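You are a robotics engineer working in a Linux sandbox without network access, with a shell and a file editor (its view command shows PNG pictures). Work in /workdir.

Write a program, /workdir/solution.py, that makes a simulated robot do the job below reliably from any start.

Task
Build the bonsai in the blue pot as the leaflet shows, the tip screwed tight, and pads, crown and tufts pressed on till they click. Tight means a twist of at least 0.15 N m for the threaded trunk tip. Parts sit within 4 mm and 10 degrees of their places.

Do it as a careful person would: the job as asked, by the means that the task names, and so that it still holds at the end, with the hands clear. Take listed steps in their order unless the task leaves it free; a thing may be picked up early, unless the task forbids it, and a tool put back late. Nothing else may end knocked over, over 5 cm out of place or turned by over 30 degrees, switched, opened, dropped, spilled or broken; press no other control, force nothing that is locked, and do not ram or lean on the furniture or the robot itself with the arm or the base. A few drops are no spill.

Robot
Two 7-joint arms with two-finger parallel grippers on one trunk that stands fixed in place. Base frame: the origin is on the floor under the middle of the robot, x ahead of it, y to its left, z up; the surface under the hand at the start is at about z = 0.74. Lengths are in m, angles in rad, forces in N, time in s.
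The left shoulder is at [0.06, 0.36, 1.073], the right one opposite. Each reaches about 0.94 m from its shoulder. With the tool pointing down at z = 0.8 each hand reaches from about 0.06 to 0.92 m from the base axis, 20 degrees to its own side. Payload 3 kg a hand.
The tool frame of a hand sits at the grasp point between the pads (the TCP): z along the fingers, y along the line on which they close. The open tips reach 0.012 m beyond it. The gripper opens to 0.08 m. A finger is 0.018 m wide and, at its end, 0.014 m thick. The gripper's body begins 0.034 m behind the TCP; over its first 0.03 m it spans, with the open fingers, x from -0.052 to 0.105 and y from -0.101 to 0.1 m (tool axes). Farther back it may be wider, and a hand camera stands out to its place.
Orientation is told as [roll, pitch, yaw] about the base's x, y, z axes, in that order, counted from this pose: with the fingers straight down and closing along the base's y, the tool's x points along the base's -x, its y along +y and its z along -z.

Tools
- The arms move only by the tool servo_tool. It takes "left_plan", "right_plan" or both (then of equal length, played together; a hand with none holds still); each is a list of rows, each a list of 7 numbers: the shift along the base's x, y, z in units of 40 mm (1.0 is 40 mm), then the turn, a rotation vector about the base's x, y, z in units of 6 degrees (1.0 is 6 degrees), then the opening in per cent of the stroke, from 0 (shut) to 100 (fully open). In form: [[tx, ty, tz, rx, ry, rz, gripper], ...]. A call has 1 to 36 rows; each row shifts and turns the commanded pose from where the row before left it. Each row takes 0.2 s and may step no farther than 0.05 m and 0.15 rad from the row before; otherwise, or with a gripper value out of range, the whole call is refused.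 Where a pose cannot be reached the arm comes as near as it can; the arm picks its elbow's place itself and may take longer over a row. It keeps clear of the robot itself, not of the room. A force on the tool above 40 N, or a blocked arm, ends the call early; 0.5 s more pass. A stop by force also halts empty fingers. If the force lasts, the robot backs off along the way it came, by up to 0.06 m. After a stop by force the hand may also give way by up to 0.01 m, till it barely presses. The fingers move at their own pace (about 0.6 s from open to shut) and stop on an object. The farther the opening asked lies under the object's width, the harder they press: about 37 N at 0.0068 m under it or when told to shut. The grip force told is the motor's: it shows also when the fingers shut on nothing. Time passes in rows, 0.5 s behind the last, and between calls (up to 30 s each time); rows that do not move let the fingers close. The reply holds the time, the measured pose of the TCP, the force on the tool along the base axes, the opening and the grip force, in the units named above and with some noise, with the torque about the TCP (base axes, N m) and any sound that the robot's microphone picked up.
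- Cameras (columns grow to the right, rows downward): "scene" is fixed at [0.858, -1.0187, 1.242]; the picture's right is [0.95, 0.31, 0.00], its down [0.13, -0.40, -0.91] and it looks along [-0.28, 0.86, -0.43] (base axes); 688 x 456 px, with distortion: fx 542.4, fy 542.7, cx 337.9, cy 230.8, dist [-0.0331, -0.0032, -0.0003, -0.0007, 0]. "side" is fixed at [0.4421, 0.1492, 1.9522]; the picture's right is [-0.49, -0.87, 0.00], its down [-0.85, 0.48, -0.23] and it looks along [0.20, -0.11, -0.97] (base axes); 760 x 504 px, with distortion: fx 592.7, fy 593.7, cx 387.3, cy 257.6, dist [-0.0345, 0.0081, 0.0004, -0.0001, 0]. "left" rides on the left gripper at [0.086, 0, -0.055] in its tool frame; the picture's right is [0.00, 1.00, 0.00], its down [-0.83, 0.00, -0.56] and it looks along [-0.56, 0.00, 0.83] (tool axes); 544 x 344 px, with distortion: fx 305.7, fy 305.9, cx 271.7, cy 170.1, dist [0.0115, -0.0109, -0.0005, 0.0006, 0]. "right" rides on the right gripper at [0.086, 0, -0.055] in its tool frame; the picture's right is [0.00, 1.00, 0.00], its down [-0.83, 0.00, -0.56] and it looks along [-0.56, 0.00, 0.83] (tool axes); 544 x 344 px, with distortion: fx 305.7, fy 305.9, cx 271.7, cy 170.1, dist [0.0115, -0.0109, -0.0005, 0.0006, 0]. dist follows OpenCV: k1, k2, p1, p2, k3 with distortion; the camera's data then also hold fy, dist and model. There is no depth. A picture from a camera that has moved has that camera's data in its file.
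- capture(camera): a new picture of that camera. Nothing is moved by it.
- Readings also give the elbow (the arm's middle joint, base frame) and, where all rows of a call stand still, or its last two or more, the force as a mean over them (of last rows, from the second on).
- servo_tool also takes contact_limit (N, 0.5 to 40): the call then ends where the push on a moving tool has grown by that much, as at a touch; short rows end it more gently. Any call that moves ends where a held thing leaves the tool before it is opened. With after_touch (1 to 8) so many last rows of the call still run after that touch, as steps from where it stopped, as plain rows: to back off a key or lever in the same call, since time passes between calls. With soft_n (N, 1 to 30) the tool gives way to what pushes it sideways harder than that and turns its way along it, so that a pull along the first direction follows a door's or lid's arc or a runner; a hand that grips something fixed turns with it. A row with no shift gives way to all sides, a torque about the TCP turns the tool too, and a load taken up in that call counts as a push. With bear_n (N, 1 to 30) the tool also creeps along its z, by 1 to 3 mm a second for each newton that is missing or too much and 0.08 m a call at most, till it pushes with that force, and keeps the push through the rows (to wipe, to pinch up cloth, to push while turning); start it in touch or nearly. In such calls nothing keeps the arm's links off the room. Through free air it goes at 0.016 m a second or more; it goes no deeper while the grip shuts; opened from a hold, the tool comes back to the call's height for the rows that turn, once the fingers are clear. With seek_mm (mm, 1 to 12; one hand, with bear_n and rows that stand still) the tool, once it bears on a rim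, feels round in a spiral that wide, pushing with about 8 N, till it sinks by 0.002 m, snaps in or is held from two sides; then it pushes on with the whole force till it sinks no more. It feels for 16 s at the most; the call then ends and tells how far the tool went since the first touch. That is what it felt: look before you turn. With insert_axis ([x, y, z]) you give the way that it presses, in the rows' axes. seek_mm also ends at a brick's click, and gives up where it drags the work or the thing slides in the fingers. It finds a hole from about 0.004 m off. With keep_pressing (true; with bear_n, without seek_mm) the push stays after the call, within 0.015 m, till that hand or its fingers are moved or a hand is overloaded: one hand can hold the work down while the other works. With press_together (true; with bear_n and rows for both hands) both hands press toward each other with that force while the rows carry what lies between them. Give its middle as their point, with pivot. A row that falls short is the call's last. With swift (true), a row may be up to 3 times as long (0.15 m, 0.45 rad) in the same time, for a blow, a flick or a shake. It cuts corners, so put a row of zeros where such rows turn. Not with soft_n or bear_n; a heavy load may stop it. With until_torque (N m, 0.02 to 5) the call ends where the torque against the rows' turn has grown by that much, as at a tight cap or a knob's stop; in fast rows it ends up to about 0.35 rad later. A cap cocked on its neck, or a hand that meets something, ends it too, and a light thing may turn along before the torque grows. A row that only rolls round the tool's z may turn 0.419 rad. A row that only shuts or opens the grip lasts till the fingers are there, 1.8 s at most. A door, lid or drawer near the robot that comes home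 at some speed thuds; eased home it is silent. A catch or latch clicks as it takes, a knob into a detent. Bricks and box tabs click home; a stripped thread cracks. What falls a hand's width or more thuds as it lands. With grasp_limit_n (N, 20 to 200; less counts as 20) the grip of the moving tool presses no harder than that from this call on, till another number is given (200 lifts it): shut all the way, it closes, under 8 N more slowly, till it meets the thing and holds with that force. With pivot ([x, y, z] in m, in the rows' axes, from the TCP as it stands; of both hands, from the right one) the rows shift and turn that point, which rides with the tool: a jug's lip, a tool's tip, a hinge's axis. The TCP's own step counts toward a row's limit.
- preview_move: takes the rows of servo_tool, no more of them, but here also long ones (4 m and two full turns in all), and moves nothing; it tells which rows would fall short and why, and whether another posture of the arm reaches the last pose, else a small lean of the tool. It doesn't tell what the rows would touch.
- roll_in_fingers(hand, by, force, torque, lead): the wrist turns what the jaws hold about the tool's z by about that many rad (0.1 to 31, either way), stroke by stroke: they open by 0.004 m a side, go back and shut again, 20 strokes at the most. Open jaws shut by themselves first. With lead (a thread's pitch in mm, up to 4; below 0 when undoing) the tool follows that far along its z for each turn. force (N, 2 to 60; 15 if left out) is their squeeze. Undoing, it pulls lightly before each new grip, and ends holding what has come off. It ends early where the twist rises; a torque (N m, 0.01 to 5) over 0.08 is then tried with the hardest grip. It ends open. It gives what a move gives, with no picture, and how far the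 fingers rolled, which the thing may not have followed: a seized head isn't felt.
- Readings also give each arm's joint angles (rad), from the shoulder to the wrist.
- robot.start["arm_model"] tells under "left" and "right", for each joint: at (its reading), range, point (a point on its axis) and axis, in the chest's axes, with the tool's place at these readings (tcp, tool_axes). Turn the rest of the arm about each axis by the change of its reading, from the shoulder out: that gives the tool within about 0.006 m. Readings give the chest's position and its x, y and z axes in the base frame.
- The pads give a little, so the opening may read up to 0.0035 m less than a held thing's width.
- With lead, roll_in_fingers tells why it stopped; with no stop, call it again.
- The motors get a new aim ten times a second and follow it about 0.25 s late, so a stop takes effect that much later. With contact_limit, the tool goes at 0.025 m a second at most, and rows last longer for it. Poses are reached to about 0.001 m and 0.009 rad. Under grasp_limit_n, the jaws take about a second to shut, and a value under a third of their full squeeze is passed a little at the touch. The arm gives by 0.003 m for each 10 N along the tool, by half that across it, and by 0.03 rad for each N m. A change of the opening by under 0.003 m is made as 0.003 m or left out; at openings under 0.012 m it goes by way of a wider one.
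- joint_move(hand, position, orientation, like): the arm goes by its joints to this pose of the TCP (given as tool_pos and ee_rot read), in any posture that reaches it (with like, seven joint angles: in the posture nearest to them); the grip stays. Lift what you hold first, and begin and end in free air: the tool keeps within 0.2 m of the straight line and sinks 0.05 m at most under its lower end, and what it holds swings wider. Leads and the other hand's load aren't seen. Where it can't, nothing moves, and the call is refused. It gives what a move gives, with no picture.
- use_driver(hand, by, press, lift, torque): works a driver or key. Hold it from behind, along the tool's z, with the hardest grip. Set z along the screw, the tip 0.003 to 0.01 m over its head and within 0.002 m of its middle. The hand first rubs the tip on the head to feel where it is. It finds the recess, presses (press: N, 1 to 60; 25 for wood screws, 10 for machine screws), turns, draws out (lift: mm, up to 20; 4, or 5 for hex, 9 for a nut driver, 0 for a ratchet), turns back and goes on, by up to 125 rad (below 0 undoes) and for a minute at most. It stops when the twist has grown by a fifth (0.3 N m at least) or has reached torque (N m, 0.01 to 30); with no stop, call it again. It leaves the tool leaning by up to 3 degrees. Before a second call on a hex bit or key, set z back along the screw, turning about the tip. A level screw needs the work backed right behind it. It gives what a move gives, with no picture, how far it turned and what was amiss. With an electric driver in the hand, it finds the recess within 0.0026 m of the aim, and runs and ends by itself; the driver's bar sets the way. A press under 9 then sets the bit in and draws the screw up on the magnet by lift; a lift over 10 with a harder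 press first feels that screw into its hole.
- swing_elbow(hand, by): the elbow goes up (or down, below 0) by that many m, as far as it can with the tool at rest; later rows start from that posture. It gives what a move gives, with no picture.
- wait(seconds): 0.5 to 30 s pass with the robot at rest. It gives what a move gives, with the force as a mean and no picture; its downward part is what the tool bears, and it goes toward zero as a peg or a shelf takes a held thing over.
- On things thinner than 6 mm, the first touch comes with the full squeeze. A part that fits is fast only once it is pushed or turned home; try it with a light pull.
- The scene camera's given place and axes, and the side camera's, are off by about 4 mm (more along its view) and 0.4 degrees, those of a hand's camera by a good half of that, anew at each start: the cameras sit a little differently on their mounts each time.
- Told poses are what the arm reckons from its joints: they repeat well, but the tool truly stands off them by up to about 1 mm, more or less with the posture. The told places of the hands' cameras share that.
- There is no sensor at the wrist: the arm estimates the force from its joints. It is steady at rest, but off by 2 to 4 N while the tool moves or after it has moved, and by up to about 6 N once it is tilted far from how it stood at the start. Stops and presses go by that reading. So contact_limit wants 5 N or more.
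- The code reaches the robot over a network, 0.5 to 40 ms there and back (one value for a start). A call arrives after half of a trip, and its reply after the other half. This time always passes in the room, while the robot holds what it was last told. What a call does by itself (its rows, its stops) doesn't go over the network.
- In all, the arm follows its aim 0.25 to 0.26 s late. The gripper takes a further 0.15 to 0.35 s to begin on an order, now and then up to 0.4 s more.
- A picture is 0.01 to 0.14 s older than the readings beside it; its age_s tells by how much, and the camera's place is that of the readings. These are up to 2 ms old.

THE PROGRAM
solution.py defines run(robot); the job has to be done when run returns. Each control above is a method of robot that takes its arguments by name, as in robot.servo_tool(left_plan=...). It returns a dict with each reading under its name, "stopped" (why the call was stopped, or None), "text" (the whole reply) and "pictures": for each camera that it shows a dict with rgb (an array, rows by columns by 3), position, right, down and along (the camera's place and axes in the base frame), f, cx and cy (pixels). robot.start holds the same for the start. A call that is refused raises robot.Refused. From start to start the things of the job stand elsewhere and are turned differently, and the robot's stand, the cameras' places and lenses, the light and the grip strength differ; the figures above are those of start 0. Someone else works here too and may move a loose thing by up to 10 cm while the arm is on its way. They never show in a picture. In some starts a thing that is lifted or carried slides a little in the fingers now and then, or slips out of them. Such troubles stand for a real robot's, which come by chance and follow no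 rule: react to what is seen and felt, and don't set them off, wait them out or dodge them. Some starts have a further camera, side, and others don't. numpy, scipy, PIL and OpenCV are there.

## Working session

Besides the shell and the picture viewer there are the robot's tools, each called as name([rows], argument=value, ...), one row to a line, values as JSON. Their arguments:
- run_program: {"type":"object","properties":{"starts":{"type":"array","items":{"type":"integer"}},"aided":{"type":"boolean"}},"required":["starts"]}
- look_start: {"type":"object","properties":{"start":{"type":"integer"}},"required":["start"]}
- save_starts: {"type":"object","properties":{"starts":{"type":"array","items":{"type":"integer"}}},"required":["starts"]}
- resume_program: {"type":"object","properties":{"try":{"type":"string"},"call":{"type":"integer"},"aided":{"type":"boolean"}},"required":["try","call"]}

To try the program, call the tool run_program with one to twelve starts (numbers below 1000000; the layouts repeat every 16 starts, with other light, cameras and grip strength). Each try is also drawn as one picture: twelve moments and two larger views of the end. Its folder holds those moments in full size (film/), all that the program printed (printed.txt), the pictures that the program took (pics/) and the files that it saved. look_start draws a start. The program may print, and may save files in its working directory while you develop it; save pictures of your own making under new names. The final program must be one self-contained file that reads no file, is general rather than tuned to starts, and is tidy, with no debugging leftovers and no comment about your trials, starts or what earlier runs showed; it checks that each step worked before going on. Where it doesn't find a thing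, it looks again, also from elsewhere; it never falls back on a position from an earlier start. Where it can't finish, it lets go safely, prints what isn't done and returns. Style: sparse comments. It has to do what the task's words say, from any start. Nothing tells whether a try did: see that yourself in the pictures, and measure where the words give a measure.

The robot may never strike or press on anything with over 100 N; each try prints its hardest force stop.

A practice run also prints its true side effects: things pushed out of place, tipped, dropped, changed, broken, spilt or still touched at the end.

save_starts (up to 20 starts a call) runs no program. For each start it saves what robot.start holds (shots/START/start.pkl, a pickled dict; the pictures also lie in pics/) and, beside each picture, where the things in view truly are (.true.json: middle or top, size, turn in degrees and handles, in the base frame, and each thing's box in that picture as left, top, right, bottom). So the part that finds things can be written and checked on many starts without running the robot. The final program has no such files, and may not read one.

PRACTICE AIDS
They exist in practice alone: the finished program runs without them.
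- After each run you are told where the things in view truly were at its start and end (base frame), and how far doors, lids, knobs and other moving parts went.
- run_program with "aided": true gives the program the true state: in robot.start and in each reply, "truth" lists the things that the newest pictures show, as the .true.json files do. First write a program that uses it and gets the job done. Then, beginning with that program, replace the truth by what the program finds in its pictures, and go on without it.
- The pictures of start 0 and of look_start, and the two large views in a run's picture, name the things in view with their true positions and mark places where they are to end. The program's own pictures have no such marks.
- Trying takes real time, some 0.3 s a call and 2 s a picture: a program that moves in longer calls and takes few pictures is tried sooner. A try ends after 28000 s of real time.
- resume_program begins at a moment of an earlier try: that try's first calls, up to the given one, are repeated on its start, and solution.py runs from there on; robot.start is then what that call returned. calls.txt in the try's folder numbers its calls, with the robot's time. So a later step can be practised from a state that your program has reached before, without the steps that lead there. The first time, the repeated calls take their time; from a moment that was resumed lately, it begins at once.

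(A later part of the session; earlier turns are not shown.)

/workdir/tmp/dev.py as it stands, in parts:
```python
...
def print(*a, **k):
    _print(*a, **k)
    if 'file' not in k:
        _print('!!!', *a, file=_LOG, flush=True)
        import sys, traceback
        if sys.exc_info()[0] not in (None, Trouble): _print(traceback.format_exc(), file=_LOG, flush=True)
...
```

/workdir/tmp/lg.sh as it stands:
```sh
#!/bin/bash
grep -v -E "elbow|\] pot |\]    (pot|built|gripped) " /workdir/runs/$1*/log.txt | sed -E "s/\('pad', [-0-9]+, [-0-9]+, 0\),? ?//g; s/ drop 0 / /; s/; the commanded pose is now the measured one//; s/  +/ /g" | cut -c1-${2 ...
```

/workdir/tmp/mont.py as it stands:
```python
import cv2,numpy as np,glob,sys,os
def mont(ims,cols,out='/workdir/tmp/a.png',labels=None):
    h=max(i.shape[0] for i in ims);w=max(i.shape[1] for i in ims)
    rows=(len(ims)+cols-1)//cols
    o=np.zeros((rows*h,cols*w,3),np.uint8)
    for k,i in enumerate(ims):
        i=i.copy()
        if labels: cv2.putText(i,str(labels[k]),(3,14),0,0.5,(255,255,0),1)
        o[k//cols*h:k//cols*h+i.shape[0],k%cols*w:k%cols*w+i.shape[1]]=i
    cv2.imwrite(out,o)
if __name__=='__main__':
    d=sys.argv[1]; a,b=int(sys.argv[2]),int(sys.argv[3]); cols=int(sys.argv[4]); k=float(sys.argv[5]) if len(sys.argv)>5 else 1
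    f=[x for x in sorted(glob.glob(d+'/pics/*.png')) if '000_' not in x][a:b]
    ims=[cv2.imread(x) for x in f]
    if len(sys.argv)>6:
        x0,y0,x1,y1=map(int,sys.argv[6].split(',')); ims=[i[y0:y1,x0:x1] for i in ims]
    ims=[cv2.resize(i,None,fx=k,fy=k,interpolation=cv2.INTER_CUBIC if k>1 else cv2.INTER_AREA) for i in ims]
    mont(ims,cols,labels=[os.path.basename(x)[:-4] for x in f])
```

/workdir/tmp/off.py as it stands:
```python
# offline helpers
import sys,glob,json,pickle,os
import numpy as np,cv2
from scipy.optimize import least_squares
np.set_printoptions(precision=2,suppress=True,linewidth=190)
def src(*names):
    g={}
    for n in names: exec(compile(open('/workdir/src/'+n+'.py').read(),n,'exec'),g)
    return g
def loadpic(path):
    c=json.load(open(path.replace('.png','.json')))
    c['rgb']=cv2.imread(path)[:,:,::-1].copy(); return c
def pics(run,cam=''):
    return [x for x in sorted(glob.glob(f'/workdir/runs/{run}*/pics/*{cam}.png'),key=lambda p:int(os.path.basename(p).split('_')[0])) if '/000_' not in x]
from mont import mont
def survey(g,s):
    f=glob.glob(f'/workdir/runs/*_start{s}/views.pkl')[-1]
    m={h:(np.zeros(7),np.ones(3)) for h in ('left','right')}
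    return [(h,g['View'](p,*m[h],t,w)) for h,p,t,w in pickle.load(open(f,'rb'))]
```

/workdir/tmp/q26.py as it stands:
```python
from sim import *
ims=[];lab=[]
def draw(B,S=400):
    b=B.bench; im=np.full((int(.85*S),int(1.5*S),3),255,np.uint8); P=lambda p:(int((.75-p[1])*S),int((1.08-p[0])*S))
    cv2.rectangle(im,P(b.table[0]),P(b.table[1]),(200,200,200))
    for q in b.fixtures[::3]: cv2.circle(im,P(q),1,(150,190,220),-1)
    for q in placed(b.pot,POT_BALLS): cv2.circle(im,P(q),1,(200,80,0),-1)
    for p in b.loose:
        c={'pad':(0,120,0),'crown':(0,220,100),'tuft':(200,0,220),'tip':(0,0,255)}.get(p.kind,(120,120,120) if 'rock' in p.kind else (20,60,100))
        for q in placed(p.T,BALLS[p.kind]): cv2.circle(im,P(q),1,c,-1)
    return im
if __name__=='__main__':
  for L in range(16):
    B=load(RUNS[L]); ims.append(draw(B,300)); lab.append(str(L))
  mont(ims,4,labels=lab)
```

```bash
cd /workdir/tmp; cat sim.py; echo -----; cat q41.py; echo ----; bash lg.sh 049 150 | head -120
```

```text
# dry run of the planning logic on recorded benches
from off import *
import time
g=src('a_base','b_models','c_view','d_arm','e_hand','f_find','g_bench','h_plan','i_job'); globals().update(g)
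RUNS={0:'019_start0',3:'021_start3',7:'021_start7',15:'023_start63',**{s%16:f'022_start{s}' for s in (49,50,52,53,54,56,57,58,59,60,61,62)},69:'030_start69',71:'030_start71',79:'030_start79'}
def load(run):
    d,start=pickle.load(open(glob.glob(f'/workdir/runs/{run}*/bench.pkl')[-1],'rb'))
    start['pictures']=pickle.load(open('/workdir/shots/0/start.pkl','rb'))['pictures']
    class R: pass
    R.start=start; B=Dry(R); b=B.bench; b.__dict__.update(d); b.loose=[Part(*p) for p in d['loose'] if not(p[0]=='tuft' and p[1][1,3]>.55)]
    for p in b.loose:
        if p.kind=='tip': p.T=grounded('tip',p.T,b.floor_at(p.T[:2,3]))
    b.map_obstacles(); B.pot_home=b.pot
    return B
class Dry(Builder):
    def take(s,part,plan):
        plan.hand.part=part; plan.hand.hold=plan.hold.T; s.bench.loose.remove(part); s.last=plan; return True
    def set_down(s,hand,goal):
        p=hand.part; s.out.append(f'[{p.kind} {(p.T[:2,3]*1e3).round()}->{(goal[:2,3]*1e3).round()} {s.last.cost:.1f}]'); p.T=goal; s.bench.loose.append(p); hand.part=None
    def take_stock(s): pass
    def shift_pot(s,goal):
        b=s.bench; w=difference(goal,b.pot)
        if norm(w[:3])+.1*abs(w[5])<.01: return
        sw=b.swept(goal); b.reserved=np.vstack([b.reserved,sw])
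        for _ in range(8):
            if not any(map(s.move_aside,b.in_way(sw))): break
        if b.in_way(sw): s.out.append('[POT BLOCKED]'); return
        d=difference(goal,b.pot); s.out.append(f'[POT {(d[:2]*1e3).round()} {np.degrees(d[5]):.0f}]'); b.pot=goal
def state(run,call):
    B=load(run); b=B.bench
    d,home,hs=pickle.loads(pickle.load(open(glob.glob(f'/workdir/runs/{run}*/dev.pkl')[-1],'rb'))['states'][call])
    b.__dict__.update(d); b.loose=[Part(*p) for p in d['loose']]; b.built=B.steps[:d['built']]; B.pot_home=home; b.map_obstacles(); B.out=[]
    return B
if __name__=='__main__':
  for L in map(int,sys.argv[1:]):
    t=time.time(); B=load(RUNS[L]); B.out=[]
    B.place_pot(True); B.out.append(f'({time.time()-t:.0f}s)'); B.make_room(); B.out.append(f'({time.time()-t:.0f}s)')
    for s in B.steps:
        try: p=B.fetch(s); B.out.append(f'{s.kind[:3]}{p.hand.name[0].upper()}{p.cost:.1f}')
        except Trouble as e: B.out.append(f'FAIL {e}')
        B.bench.built.append(s)
    print(L,f'{time.time()-t:.0f}s',' '.join(B.out),flush=True)
-----
from syn import *
for k in ('pad','crown','tuft','large rock','small rock'):
    H=holds(k,.009); print(k,len(H),sorted({round(float(np.degrees(np.arctan2(-h.T[0,2],-h.T[2,2])))) for h in H}))
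for r in sys.argv[1:]: print(r,dry(load(r)),flush=True)
----
[86|12|c56] plan large rock right cost 1.06 lean 36 w 36 at [0. 0. 7.5] from [398.2 98. 765.3] z[-0.14, 0.57, -0.81] h-76.1 to [825. -74.2 763.4] z[0.
[109|12|c61] part [1] [-0.9 0.1 0.1]mm [-0. -0. 0.]deg share 0.72 n61 last 0.72 n61
[110|12|c63] part [1, 2] [-1.1 0.1 0.4]mm [-0. -0. -0.]deg share 0.79 n198 last 0.88 n136
[120|12|c71] took large rock w 0.0329 grip 25.5
[139|14|c77] laid large rock [837.5 -52.5 759. ] z[-0.5, -0.87, 0.0] h-120.0
[139|31|c77] no plan small rock
[139|33|c77] no plan tuft
[139|35|c77] plan tuft right cost 0.32 lean -0 w 28 at [0. 0. 5.] from [385. -55. 754.3] z[0.0, 0.0, -1.0] h-140.0 to [385. -55. 754.3] z[0.0, 0.0, -1
[167|35|c80] part [3] [0.7 0.6 0. ]mm [-0. 0. -0.]deg share 1.00 n57 last 1.00 n57
[170|35|c84] part [3, 4] [-0.1 0.2 0. ]mm [-0. -0. 0.]deg share 0.99 n137 last 0.99 n80
[177|35|c89] took tuft w 0.0258 grip 25.2
[177|35|c89] hand_over right giver [451.2 -13.9 941.1] z[-0.08, 0.99, -0.06] h180.0 taker [451. -6.5 941. ] z[-0.08, -0.99, -0.06] h-7.4
[183|35|c91] held [5] [ 1.1 0.8 -0.1]mm [ 0. -0.2 -0. ]deg share 0.90 n59 last 0.90 n59
[204|35|c100] handed w 0.0262 F [[-0.1, 2.0, 0.2], [0.6, 0.8, -0.4]]
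[225|36|c107] flipped tuft [ 477.5 -202.5 763.7] z[-0.0, 0.0, -1.0] h-40.0
[225|51|c107] plan red right cost 2.83 lean 15 w 13 at [-55.1 69.3 34.7] from [491.9 301.6 783.4] z[-0.09, 0.24, -0.97] h-65.2 to [ 641.3 -456. 807. ]
[257|51|c114] part [6] [-0. -0.8 0.5]mm [-0.1 0.3 -0.1]deg share 0.81 n339 last 0.81 n339
[259|51|c117] part [6, 7] [ 0. -0.2 0.3]mm [0.1 0.1 0. ]deg share 0.78 n740 last 0.75 n400
[266|51|c122] took red w 0.0106 grip 25.0
[286|54|c127] laid red [ 612.5 -547.5 776. ] z[-0.76, 0.64, -0.1] h-130.0
[286|58|c127] plan blue left cost 0.93 lean -0 w 35 at [0. 0. 2.5] from [385.6 207.2 765.2] z[-0.05, 0.01, -1.0] h26.3 to [385.6 207.2 765.2] z[-0.05,
[304|58|c133] part [8] [ 0.2 -0.7 2.1]mm [-0.8 1.1 0.1]deg share 0.97 n348 last 0.97 n348
[306|58|c136] part [8, 9] [-0.3 0.4 -0.2]mm [0.3 0.1 0. ]deg share 0.93 n902 last 0.95 n549
[313|58|c141] took blue w 0.0327 grip 25.0
[313|58|c141] hand_over left giver [448.3 16.4 942.3] z[-0.07, -1.0, -0.04] h-7.1 taker [473.8 -1.4 995.4] z[-0.07, 1.0, -0.04] h-174.9
[323|59|c144] held [10] [-0.2 -0.3 -0.6]mm [-0.1 0.7 -0.2]deg share 0.86 n556 last 0.86 n556
[347|59|c155] handed w 0.0076 F [[0.6, 0.1, 0.7], [-0.6, -2.3, -2.7]]
[359|60|c160] flipped blue [ 447.5 -562.5 782. ] z[0.05, -0.09, -0.99] h120.0
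[359|67|c160] plan white left cost 3.46 lean -41 w 13 at [ 19.2 -42.7 40.3] from [694.5 355.2 769.6] z[0.3, 0.61, -0.73] h65.6 to [ 500.1 -243.5 813.3
[374|67|c163] part [11] [-1.6 0.3 3.7]mm [ 0.4 1.8 -0.5]deg share 0.94 n195 last 0.94 n195
[375|67|c165] part [11, 12] [-0.2 -0.1 -0.3]mm [0. 0.3 0. ]deg share 0.93 n458 last 0.92 n263
[383|67|c170] took white w 0.0108 grip 25.2
[399|70|c175] laid white [ 537.5 -262.5 760.2] z[-0.93, 0.34, -0.17] h-20.0
[526|88|c234] inspect large rock [835.7 -57.6 757.1] z[-0.52, -0.85, -0.08] h59.4 False True 35
[526|89|c234] perched red [25, 26, 27, 28, 29, 30, 31, 32] [ 714.7 -120.1 792.9] z[-0.12, -0.01, 0.99] h143.8 0.01 n389
[526|90|c234] perched blue [25, 26, 27, 28, 29, 30, 31, 32] [ 717.3 -118.6 792.8] z[-0.08, 0.02, 1.0] h-132.0 0.01 n349
[526|90|c234] loose 18 [('crown', 393, -245, 0), ('tuft', 478, -203, 0), ('tuft', 753, 62, 0), ('yellow', 452, 491, 9), ('orange', 519, 240, 0), ('whi
[526|98|c234] >> shift_pot [0. 0. 0.]mm [0. 0. 0.]deg
[526|98|c234] >> make_room 
[526|98|c234] >> move_aside ('white', array([ 551.6, -233.4]))
[526|102|c234] >> move_aside ('pad', array([ 585. , -197.5]))
[526|103|c234] plan pad right cost 0.28 lean -0 w 52 at [0. 0. 5.] from [ 585. -197.5 754.3] z[0.0, 0.0, -1.0] h180.0 to [ 670. -260. 754.3] z[0.0, 0.
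[545|103|c236] part [36] [ 0.9 -2.6 -0.1]mm [-0. 0. 0.]deg share 0.93 n102 last 0.93 n102
[548|103|c240] part [36, 37] [ 0. 0.1 -0.1]mm [-0. 0. -0.]deg share 0.88 n241 last 0.83 n139
[556|103|c246] took pad w 0.0485 grip 25.0
[565|103|c250] >> move_aside ('white', array([ 551.6, -233.4]))
[565|108|c250] plan white left cost 3.40 lean -141 w 10 at [34.9 0.5 16.9] from [ 560.4 -194.4 760. ] z[-0.27, -0.22, -0.94] h-118.9 to [ 560.4 -194.4
[583|108|c254] part [38] [-0.2 0. 0.5]mm [-1.6 1.2 -0.2]deg share 0.92 n167 last 0.92 n167
[586|108|c258] part [38, 39] [-0.5 0.1 0.7]mm [-0.6 0.9 -0.3]deg share 0.92 n368 last 0.90 n204
[593|108|c264] took white w 0.0094 grip 24.9
[593|108|c264] hand_over left giver [ 541.4 17.1 1076.3] z[-0.62, -0.73, -0.28] h-27.3 taker [ 558.7 -11.9 1051.7] z[-0.62, 0.73, -0.27] h5.1
[608|111|c269] held [40] [ 2.2 1.1 -0.2]mm [-0.2 -6. 0.7]deg share 0.37 n248 last 0.37 n248
[608|111|c269] held [40] [ 12. -1.5 -12. ]mm [-1.3 6.3 0.3]deg share 0.39 n274 last 0.39 n274
!!! large rock: the white has shifted in the fingers
[744|129|c334] inspect large rock [827.9 -72.7 740.3] z[0.0, 0.0, 1.0] h0.0 True True 63
[744|131|c334] perched red [53, 54, 55, 56, 57, 58, 59, 60] [710.6 129.1 794.9] z[0.03, -0.15, 0.99] h-168.2 0.02 n229
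[744|133|c334] perched blue [53, 54, 55, 56, 57, 58, 59, 60] [709.7 124.8 793.6] z[-0.05, -0.13, 0.99] h-31.8 0.02 n164
[744|133|c334] loose 18 [('crown', 393, -248, 0), ('tuft', 478, -203, 0), ('tuft', 753, 62, 0), ('yellow', 452, 491, 8), ('orange', 519, 240, 1), ('wh
[744|139|c334] >> shift_pot [0. 0. 0.]mm [0. 0. 0.]deg
[744|139|c334] >> make_room 
[744|139|c334] >> move_aside ('white', array([609.8, 557.2]))
[744|144|c334] plan white left cost 3.04 lean -141 w 10 at [34.9 0.5 18.9] from [650.4 559.5 760.7] z[-0.31, 0.22, -0.93] h168.2 to [650.4 559.5 760.7
[769|144|c338] part [64] [-0.4 0.1 0.2]mm [ 0.5 0.5 -1.4]deg share 0.88 n161 last 0.88 n161
[770|144|c340] part [64, 65] [-0.4 0. 0.3]mm [ 0.4 -0. -0. ]deg share 0.89 n378 last 0.92 n213
[778|144|c346] took white w 0.0092 grip 25.0
[778|144|c346] hand_over left giver [ 542.4 18.5 1076.6] z[-0.62, -0.73, -0.28] h-27.1 taker [ 558.7 -11.9 1051.7] z[-0.62, 0.73, -0.27] h5.1
[788|145|c351] held [66] [ 2. 0.7 -0.3]mm [-0. -6.4 0.9]deg share 0.32 n247 last 0.32 n247
[788|145|c351] held [66] [ 5.3 -6.1 1.3]mm [-0.1 -3.8 0.7]deg share 0.39 n257 last 0.39 n257
!!! large rock: the white has shifted in the fingers
[893|165|c404] perched red [79, 80, 81, 82, 83, 84, 85, 86] [711. 128.8 795.1] z[0.03, -0.13, 0.99] h-168.3 0.00 n253
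[893|167|c404] perched blue [79, 80, 81, 82, 83, 84, 85, 86] [ 719.7 -122. 792.3] z[-0.23, -0.11, 0.97] h-144.3 0.02 n309
[893|167|c404] loose 18 [('crown', 393, -250, 0), ('tuft', 478, -203, 0), ('tuft', 753, 62, 0), ('yellow', 453, 492, 8), ('orange', 519, 242, 1), ('wh
[893|174|c404] >> shift_pot [0. 0. 0.]mm [0. 0. 0.]deg
[893|174|c404] >> make_room 
[893|174|c404] >> move_aside ('white', array([624.7, 554.6]))
[893|179|c404] plan white left cost 2.88 lean -141 w 10 at [34.9 0.5 16.9] from [664.6 557.5 759. ] z[-0.31, 0.19, -0.93] h167.8 to [664.6 557.5 759. 
[919|179|c406] part [87] [-1.3 -1.7 0. ]mm [ 1.3 0.1 -0.8]deg share 0.90 n167 last 0.90 n167
[921|179|c409] part [87, 88] [-0.2 0.3 0.5]mm [ 0.6 0.5 -0.3]deg share 0.92 n372 last 0.92 n208
[930|179|c417] took white w 0.0092 grip 24.9
[930|179|c417] hand_over left giver [ 541.5 17. 1076. ] z[-0.62, -0.73, -0.28] h-27.4 taker [ 558.7 -11.9 1051.7] z[-0.62, 0.73, -0.27] h5.1
[940|179|c421] held [89] [1.8 0.5 1.2]mm [-0.1 -6.4 0.3]deg share 0.31 n249 last 0.31 n249
[940|180|c421] held [89] [ 13.3 -1.1 -13.3]mm [-0.7 6.9 0.2]deg share 0.40 n301 last 0.40 n301
!!! large rock: the white has shifted in the fingers
[1046|201|c477] perched red [102, 103, 104, 105, 106, 107, 108, 109] [710.5 128.5 794.6] z[0.01, -0.15, 0.99] h-160.3 0.02 n213
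[1046|202|c477] perched blue [102, 103, 104, 105, 106, 107, 108, 109] [710.7 127.3 794. ] z[-0.01, -0.11, 0.99] h-80.0 0.02 n210
[1046|202|c477] loose 18 [('crown', 393, -248, 0), ('tuft', 478, -203, 0), ('tuft', 753, 62, 0), ('yellow', 452, 490, 9), ('orange', 519, 240, 0), ('w
[1046|209|c477] >> shift_pot [0. 0. 0.]mm [0. 0. 0.]deg
[1046|209|c477] >> make_room 
[1046|209|c477] >> move_aside ('white', array([607.6, 558.9]))
[1046|214|c477] plan white left cost 2.88 lean -141 w 10 at [34.9 0.5 16.9] from [647.6 560.7 759. ] z[-0.3, 0.21, -0.93] h166.4 to [647.6 560.7 759. 
[1072|214|c479] part [110] [-1.1 -0.4 -0.1]mm [ 1.4 0.6 -1. ]deg share 0.88 n165 last 0.88 n165
[1075|214|c483] part [110, 111] [-0.1 0.4 1.1]mm [ 0.4 0.8 -0.2]deg share 0.87 n379 last 0.86 n211
[1083|214|c489] took white w 0.0094 grip 24.7
[1083|214|c489] hand_over left giver [ 541.4 17.1 1075.6] z[-0.62, -0.74, -0.27] h-27.8 taker [ 558.7 -11.9 1051.7] z[-0.62, 0.73, -0.27] h5.1
[1092|215|c493] held [112] [ 2.3 0.9 -0.2]mm [ 0.2 -6.3 1. ]deg share 0.32 n252 last 0.32 n252
[1092|215|c493] held [112] [ 5.5 -6.3 1.7]mm [ 0.2 -3.8 0.4]deg share 0.34 n248 last 0.34 n248
!!! large rock: the white has shifted in the fingers
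[1111|221|c496] travel left [ 33.8 35. 288.2]mm [-19.3 24.4 22.9]deg ik [1.56, 1.33, -0.77, 1.57, -2.86, 1.26, 2.08] real [1.41, 0.53, -0.55, 1.78, -2
[1119|221|c498] left stopped: stopped in row 14 (left hand): the force on the tool passed its limit at 40 N (the readings are from after the stop); th
[1127|221|c501] left stopped: None | heard thud F [0.3, 0.4, 0.4] w 0.08 z 1.0804 []
[1217|240|c547] perched red [125, 126, 127, 128, 129, 130, 131, 132] [ 714.8 -119.4 792.7] z[-0.01, -0.23, 0.97] h129.4 0.01 n392
[1217|241|c547] perched blue [125, 126, 127, 128, 129, 130, 131, 132] [ 720.8 -119.4 794. ] z[-0.35, -0.09, 0.93] h-143.3 0.02 n346
[1217|241|c547] loose 18 [('crown', 393, -248, 0), ('tuft', 490, -193, 0), ('tuft', 753, 62, 0), ('yellow', 452, 491, 9), ('orange', 519, 240, 1), ('w
[1217|249|c547] >> shift_pot [0. 0. 0.]mm [0. 0. 0.]deg
[1217|249|c547] >> make_room 
[1217|249|c547] >> move_aside ('white', array([ 838.4, -173. ]))
[1217|253|c547] plan white right cost 3.07 lean -141 w 10 at [34.9 0.5 18.9] from [ 848.8 -212.5 761.1] z[0.19, 0.38, -0.91] h91.4 to [ 848.8 -212.5 7
[1250|253|c552] part [133] [ 1.6 0.5 -0.2]mm [-0.5 1.5 -0.5]deg share 0.93 n164 last 0.93 n164
[1252|253|c554] part [133, 134] [-0.2 0.1 0. ]mm [-0.2 0.2 0.2]deg share 0.95 n365 last 0.97 n202
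[1260|253|c560] took white w 0.0092 grip 25.6
[1260|253|c560] hand_over right giver [486.7 -18.7 942. ] z[-0.12, 0.73, -0.67] h154.4 taker [459. 11.9 951.5] z[-0.12, -0.73, -0.67] h-177.7
[1267|254|c563] held [135] [1.3 1.4 0.1]mm [-0. -7.2 0.8]deg share 0.28 n250 last 0.28 n250
[1267|255|c563] held [135] [-1.6 1. 3.5]mm [-0.1 -9.2 2.3]deg share 0.42 n260 last 0.42 n260
[1285|255|c571] handed w 0.0299 F [[0.9, 2.7, 0.1], [-0.7, 1.1, -0.3]]
[1285|255|c572] held [136] [ 0.3 -0. -1.9]mm [-0.4 0.3 0.2]deg share 0.73 n81 last 0.73 n81
[1285|256|c573] left stopped: stopped in row 20 (left hand): the held thing left the tool | heard None F [1.8, 2.5, -1.1] w 0.0 z 0.8316 []
[1290|256|c573] travel left [ 22.8 -140.3 29.4]mm [ 2.8 1.5 28.6]deg ik [-0.36, 0.74, -0.01, 1.66, -0.01, 1.24, -3.15] real [-0.05, 0.62, -0.16, 1.79,
!!! large rock: the white slipped out
[1391|273|c629] perched red [149, 150, 151, 152, 153, 154, 155, 156] [710.7 128.4 794.9] z[0.02, -0.15, 0.99] h-160.3 0.01 n200
[1391|275|c629] perched blue [149, 150, 151, 152, 153, 154, 155, 156] [710.3 125.5 794.1] z[0.01, -0.11, 0.99] h-47.7 0.01 n165
```

```bash
cd /workdir; grep -h "inspect" runs/*/log.txt | grep rock | cut -c1-150; grep -l "inspect.*rock" runs/*/log.txt; cat > tmp/q52.py <<'EOF'
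import glob,re
import numpy as np
S={};H={}
for f in sorted(glob.glob('/workdir/runs/04[127]_*/log.txt')+glob.glob('/workdir/runs/03[6-9]_*/log.txt')+glob.glob('/workdir/runs/040_*/log.txt')):
    cur=None
    for l in open(f):
        m=re.search(r'== (\d+) (.*)',l)
        if m: cur=m.group(2) if 'rock' in m.group(2) else None
        if cur:
            m=re.search(r'built \[.*share ([\d.]+) n(\d+)',l)
            if m: S.setdefault(cur,[]).append(float(m.group(1)))
            m=re.search(r'lowered to ([-\d.]+)',l)
            if m: H.setdefault(cur,[]).append(float(m.group(1)))
for k in S: print(k,sorted(S[k])); print(sorted(H[k]))
EOF
python3 tmp/q52.py
```

```text
[679|16|c352] inspect medium rock [ 575.1 -263.6  755.7] z[0.12, -0.99, -0.04] h107.5 False True 23
[685|15|c352] inspect medium rock [ 574.8 -263.8  755.1] z[0.17, -0.98, -0.05] h99.1 False True 23
[704|16|c363] inspect medium rock [ 576.8 -263.7  754.6] z[0.06, -1.0, -0.03] h104.9 False True 26
[874|33|c450] inspect medium rock [ 576.4 -263.6  755.3] z[0.08, -1.0, -0.04] h103.0 False True 54
[1014|49|c524] inspect medium rock [ 399.  -195.8  740.4] z[0.0, 0.0, 1.0] h0.0 True True 80
[268|60|c144] inspect medium rock [551.8  75.5 740.9] z[0.0, 0.0, 1.0] h0.0 True True 44
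[294|76|c163] inspect small rock [ 478.6 -108.6  740.3] z[0.0, 0.0, 1.0] h0.0 True True 49
[191|46|c96] inspect large rock [ 470.  -143.4  740. ] z[0.0, 0.0, 1.0] h0.0 True True 37
[233|59|c119] inspect medium rock [766.6 129.1 739.8] z[0.0, 0.0, 1.0] h0.0 True True 42
[494|120|c252] inspect small rock [ 589.  -193.1  740.1] z[0.0, 0.0, 1.0] h0.0 True True 70
[526|88|c234] inspect large rock [835.7 -57.6 757.1] z[-0.52, -0.85, -0.08] h59.4 False True 35
[744|129|c334] inspect large rock [827.9 -72.7 740.3] z[0.0, 0.0, 1.0] h0.0 True True 63
runs/036_start88/log.txt
runs/037_start88/log.txt
runs/038_start88/log.txt
runs/039_start101/log.txt
runs/039_start97/log.txt
runs/042_start113/log.txt
runs/047_start121/log.txt
runs/047_start122/log.txt
runs/049_start103/log.txt
large rock [0.78, 0.78, 0.78, 0.79, 0.8, 0.84, 0.84, 0.84, 0.85, 0.87, 0.88, 0.88, 0.89, 0.89, 0.89, 0.89, 0.9, 0.9, 0.91, 0.91, 0.91, 0.92, 0.92, 0.92, 0.92, 0.92, 0.93, 0.94, 0.94, 0.95, 0.95, 0.97, 0.98]
[-1.5, -1.3, -1.2, -1.1, -1.1, -0.9, -0.9, -0.9, -0.9, -0.9, -0.9, -0.8, -0.8, -0.8, -0.8, -0.7, -0.6, -0.6, -0.6, -0.5, -0.5, -0.4, -0.1, 0.1, 0.4, 0.5, 0.6, 0.8, 1.0, 1.8, 2.0, 2.4, 4.5, 4.8, 4.9, 5.1, 5.2, 5.4, 5.5, 5.5, 5.5, 6.0, 6.1, 6.2, 6.8, 7.2, 7.4, 7.4, 7.4, 7.5, 7.6, 7.9, 7.9, 8.9, 9.0, 9.3, 9.6, 9.6, 9.6, 9.6, 9.6, 9.6, 9.7, 9.8, 9.8, 10.0, 10.2, 10.9, 11.2, 11.2, 11.4, 11.5, 11.6, 11.7, 11.8, 12.0, 12.1, 12.1, 12.2, 12.2, 12.3, 12.3, 12.5, 12.5, 12.7, 13.0, 13.0, 13.1, 13.6, 13.9, 14.2, 14.2]
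medium rock [0.73, 0.77, 0.78, 0.8, 0.82, 0.84, 0.85, 0.86, 0.86, 0.87, 0.88, 0.89, 0.9, 0.9, 0.9, 0.91, 0.92, 0.93, 0.93, 0.94, 0.94, 0.95, 0.95, 0.95, 0.96, 0.96, 0.99, 0.99, 1.0, 1.0, 1.0, 1.0, 1.0]
[-1.6, -1.4, -1.2, -1.0, -1.0, -1.0, -0.9, -0.9, -0.9, -0.9, -0.8, -0.8, -0.8, -0.8, -0.8, -0.8, -0.8, -0.8, -0.7, -0.7, -0.6, -0.6, -0.5, -0.5, -0.5, -0.4, -0.4, -0.2, -0.2, -0.2, -0.2, -0.2, -0.1, 4.1, 5.2, 5.4, 5.7, 5.9, 5.9, 6.1, 6.8, 6.8]
small rock [0.83, 0.84, 0.85, 0.86, 0.87, 0.87, 0.9, 0.91, 0.93, 0.93, 0.94, 0.94, 0.95, 0.95, 0.95, 0.95, 0.97, 0.97, 0.97, 0.97, 0.97, 0.97, 0.98, 0.98, 0.98, 0.98, 1.0, 1.0, 1.0, 1.0, 1.0, 1.0, 1.0]
[-1.5, -1.5, -1.3, -1.3, -1.3, -1.2, -1.0, -1.0, -1.0, -0.9, -0.8, -0.8, -0.8, -0.8, -0.7, -0.7, -0.7, -0.7, -0.7, -0.7, -0.7, -0.6, -0.6, -0.5, -0.5, -0.5, -0.5, -0.3, -0.2, 0.0, 0.5, 1.1, 2.6, 4.5, 4.6, 4.9, 5.1, 5.3, 5.7, 5.9, 6.0, 7.2, 8.5]
```

```bash
cd /workdir/tmp; cat ov.py | head -50; cat off.py | head -40; cat viz.py | head -40
```

```text
# ov.py size k cols run [tag:]n ... : overlay the last fit (with that tag) that ends with view n
from off import *
from viz import overlay
g=src('a_base','b_models','c_view','d_arm','e_hand','f_find','g_bench','h_plan'); globals().update(g)
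def views(run):
    D=pickle.load(open(glob.glob(f'/workdir/runs/{run}*/dev.pkl')[-1],'rb')); P=pics(run); V=D['views']
    P=P[len(P)-len(V):]
    def get(n):
        h,meta,*rest=V[n]; meta=dict(meta); meta['rgb']=cv2.imread(P[n-1])[:,:,::-1]; v=View(meta,*rest); v.n=n; return v
    return get,D['fits']
def model(pts,pieces):
    m=Model.__new__(Model); m.points,m.pieces=pts.astype(float),pieces; return m
if __name__=='__main__':
  ims=[];lab=[]; size=int(sys.argv[1]); k=int(sys.argv[2]); cols=int(sys.argv[3])
  for a in sys.argv[4:]:
    if 'start' in a: get,fits=views(a); continue
    t,_,n=a.rpartition(':'); n=int(n); v=get(n)
    if t=='raw': ims.append(np.uint8(v.rgb[...,::-1])); lab.append(a); continue
    tag,ns,pts,pieces,start,T=[f for f in fits if f[1][-1]==n and (not t or f[0]==t)][-1]
    v=v.from_tool() if tag=='held' else v
    if size: ims.append(overlay(g,v,model(pts,pieces),T,None,size,k,apply(T,[0,0,.015])))
    else: ims.append(overlay(g,v,model(pts,pieces),T,None,544,k,v.camera[:3,3]+v.rays([[272,272]])[0])[:344*k])
    lab.append(f'{tag} {n}')
  mont(ims,cols,labels=lab)
# offline helpers
import sys,glob,json,pickle,os
import numpy as np,cv2
from scipy.optimize import least_squares
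np.set_printoptions(precision=2,suppress=True,linewidth=190)
def src(*names):
    g={}
    for n in names: exec(compile(open('/workdir/src/'+n+'.py').read(),n,'exec'),g)
    return g
def loadpic(path):
    c=json.load(open(path.replace('.png','.json')))
    c['rgb']=cv2.imread(path)[:,:,::-1].copy(); return c
def pics(run,cam=''):
    return [x for x in sorted(glob.glob(f'/workdir/runs/{run}*/pics/*{cam}.png'),key=lambda p:int(os.path.basename(p).split('_')[0])) if '/000_' not in x]
from mont import mont
def survey(g,s):
    f=glob.glob(f'/workdir/runs/*_start{s}/views.pkl')[-1]
    m={h:(np.zeros(7),np.ones(3)) for h in ('left','right')}
    return [(h,g['View'](p,*m[h],t,w)) for h,p,t,w in pickle.load(open(f,'rb'))]
import numpy as np,cv2
def overlay(g,view,model,T,hidden=None,size=110,k=3,centre=None):
    o=g['outline'](view,model,T,hidden,1.5)
    c=view.project(g['apply'](T,(model.points.min(0)+model.points.max(0))/2) if centre is None else centre)
    x0,y0=(int(v) for v in np.round(np.clip(c-size/2,-size,1000)))
    im=cv2.copyMakeBorder(np.uint8(np.clip(view.rgb[...,::-1],0,255)),size,1200,size,1200,0)[y0+size:y0+2*size,x0+size:x0+2*size]
    im=cv2.resize(im,None,fx=k,fy=k,interpolation=cv2.INTER_CUBIC)
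    if o is not None:
        a,b,bl,n,m=o; uv=view.project(g['apply'](T,model.points[a]+(model.points[b]-model.points[a])*bl[:,None]))
        for p in (uv-[x0,y0]+.5)*k-.5:
            if 0<=p[0]<size*k-1 and 0<=p[1]<size*k-1: im[int(p[1]+.5),int(p[0]+.5)]=(255,255,0)
    return im
```

```bash
cd /workdir/tmp; time python3 q50.py; ls; cat syn.py | head -40
```

```text
(array([ 0.33, -0.62]), array([1.03, 0.66]))
[(368.0, -625.0, 0.74), (718.0, 120.0, 0.72), (458.0, 477.0, 0.63), (725.0, -625.0, 0.62), (1020.0, 212.0, 0.61), (768.0, -625.0, 0.6), (850.0, -625.0, 0.58), (545.0, -218.0, 0.57), (430.0, 520.0, 0.55), (825.0, -625.0, 0.55), (1020.0, 170.0, 0.53), (563.0, 242.0, 0.53), (513.0, 235.0, 0.51), (888.0, -625.0, 0.49), (800.0, -625.0, 0.48), (700.0, -625.0, 0.45)]
red [20, 19, 30] 0.7 96.60107443690575 [ 0.61 -0.55  0.76] 0.26258087158203125
[[0.2199999988079071, 0.20000000298023224, 0.23000000417232513], [-0.09000000357627869, -0.09000000357627869, -0.10000000149011612], [0.8500000238418579, 0.7900000214576721, 0.7900000214576721]]
blue [20, 19, 30] 0.26512968299711814 174.04898356375028 [ 0.45 -0.56  0.77] 0.25269651412963867
[[0.3199999928474426, 0.23999999463558197, 0.23999999463558197], [-0.2199999988079071, -0.12999999523162842, -0.10000000149011612], [0.3199999928474426, 0.7099999785423279, 0.5899999737739563]]
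[(0.21, 1, 168), (0.15, 90, 6), (0.32, 90, 48), (0.33, 90, 52), (0.23, 91, 80), (0.2, 91, 124), (0.21, 88, 157), (0.23, 89, -168), (0.25, 90, -145), (0.42, 91, -119), (0.29, 90, -100), (0.21, 90, -51), (0.14, 91, -21)]
[(0.49, 3, -106), (0.39, 90, 16), (0.43, 91, 45), (0.46, 92, 57), (0.47, 90, 87), (0.37, 90, 119), (0.39, 85, 152), (0.37, 91, -174), (0.51, 92, -136), (0.52, 94, -117), (0.49, 86, -108), (0.41, 91, -71), (0.42, 88, -27)]
a.png
all.pkl
all1.pkl
b.png
build_all.py
build_all2.py
build_sec.py
build_sec2.py
c1.py
c2.py
c3.py
c4.py
c5.py
c6.py
c7.py
crop.py
dev.py
e1.py
e2.py
e3.py
e30.py
e31.py
e4.py
e50.py
e51.py
e52.py
e53.py
ed.py
ends.py
geo.py
held.pkl
init_sec.pkl
lg.sh
lib0.py
lib1.py
lib2.py
mk.sh
mont.py
o1.txt
o2.txt
off.py
only_stock.py
ov.py
ov0.png
ov1.png
ov2.png
ov23.png
ov3.png
p1.py
p2.py
p3.py
p4.py
p5.py
p6.py
p7.py
p8.py
q1.py
q2.py
q20.py
q21.py
q22.py
q23.py
q24.py
q25.py
q26.py
q3.py
q4.py
q40.py
q41.py
q42.py
q43.py
q44.py
q45.py
q46.py
q47.py
q48.py
q49.py
q5.py
q50.py
q51.py
q52.py
q53.py
q54.py
q55.py
q56.py
q57.py
q58.py
q59.py
q6.py
q60.py
q7.py
res24.py
rocks.pkl
s1.txt
s2.txt
sec.pkl
sim.py
sol_030.py
st.py
sum.sh
syn.py
syn0.txt
tr.sh
truth.py
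viz.py
x1.py
x2.py
x3.py
# dry runs on perturbed layouts: syn.py first last
from sim import *
from q26 import draw
def make(seed):
    rng=np.random.default_rng(seed); B=load(RUNS[seed%16]); b=B.bench
    SH=np.array([[.06,.36],[.06,-.36]])
    def reach(xy): return np.linalg.norm(SH-xy,axis=1).min()
    for p in b.loose:
        if p.kind=='tip' and p.T[1,3]<-.5: p.T=grounded('tip',pose(p.T[:3,:3],[.7,.55,.75]),b.floor)
    def ok(balls,others,gap):
        lo,hi=b.table
        return ball_gap([balls],others)[0]>gap and np.all(balls[:,:2]>lo+.01) and np.all(balls[:,:2]<hi-.01)
    flat=b.fixtures*[1,1,0,1]
    F=lambda x:x*[1,1,0,1]
    small=[p for p in b.loose if p.kind not in SECTIONS and not b.on_board(p.T[:2,3],.02)]
    keep=[p for p in b.loose if p not in small]
    for _ in range(200):
        T=nudged(b.pot,np.r_[rng.uniform(-.04,.04,2),0,0,0,rng.uniform(-np.pi,np.pi)])
        if T[0,3]<.78 and ok(F(placed(T,POT_BALLS)),np.vstack([flat]+[F(placed(p.T,BALLS[p.kind])) for p in keep]),.012): b.pot=T; break
    places=[p.T[:2,3].copy() for p in small]; rng.shuffle(places); done=keep[:]
    for p,xy in zip(small,places):
        others=np.vstack([flat,F(placed(b.pot,POT_BALLS))]+[F(placed(q.T,BALLS[q.kind])) for q in done])
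        for k in range(400):
            to=xy+rng.normal(0,.03+k*.0005,2); T=pose(yawed(rng.uniform(0,6.3))@p.T[:3,:3],[*to,p.T[2,3]])
            if reach(to)<.88 and not b.on_board(to,.02) and ok(F(placed(T,BALLS[p.kind])),others,.02): p.T=T; break
        done.append(p)
    for p in keep:
        if p.kind in SECTIONS and tilt_of(p.T)<.05 and not b.on_board(p.T[:2,3],.02):
            others=np.vstack([flat,F(placed(b.pot,POT_BALLS))]+[F(placed(q.T,BALLS[q.kind])) for q in b.loose if q is not p])
            for k in range(50):
                T=nudged(p.T,np.r_[rng.normal(0,.03,2),0,0,0,rng.uniform(-np.pi,np.pi)])
                if reach(T[:2,3])<.86 and ok(F(placed(T,BALLS[p.kind])),others,.01): p.T=T; break
    B.pot_home=b.pot
    return B
def dry(B):
    t=time.time(); B.out=[]; fails=0
    B.place_pot(True); B.out.append(f'({time.time()-t:.0f}s)'); B.make_room(); B.out.append(f'({time.time()-t:.0f}s)')
    for s in B.steps:
        for k in range(2):
            try: p=B.fetch(s); B.out.append(f'{s.kind[:3]}{p.hand.name[0].upper()}{p.cost:.1f}' if p.cost>2 else '.'); break
real	0m2.407s
user	0m2.502s
sys	0m0.092s
```

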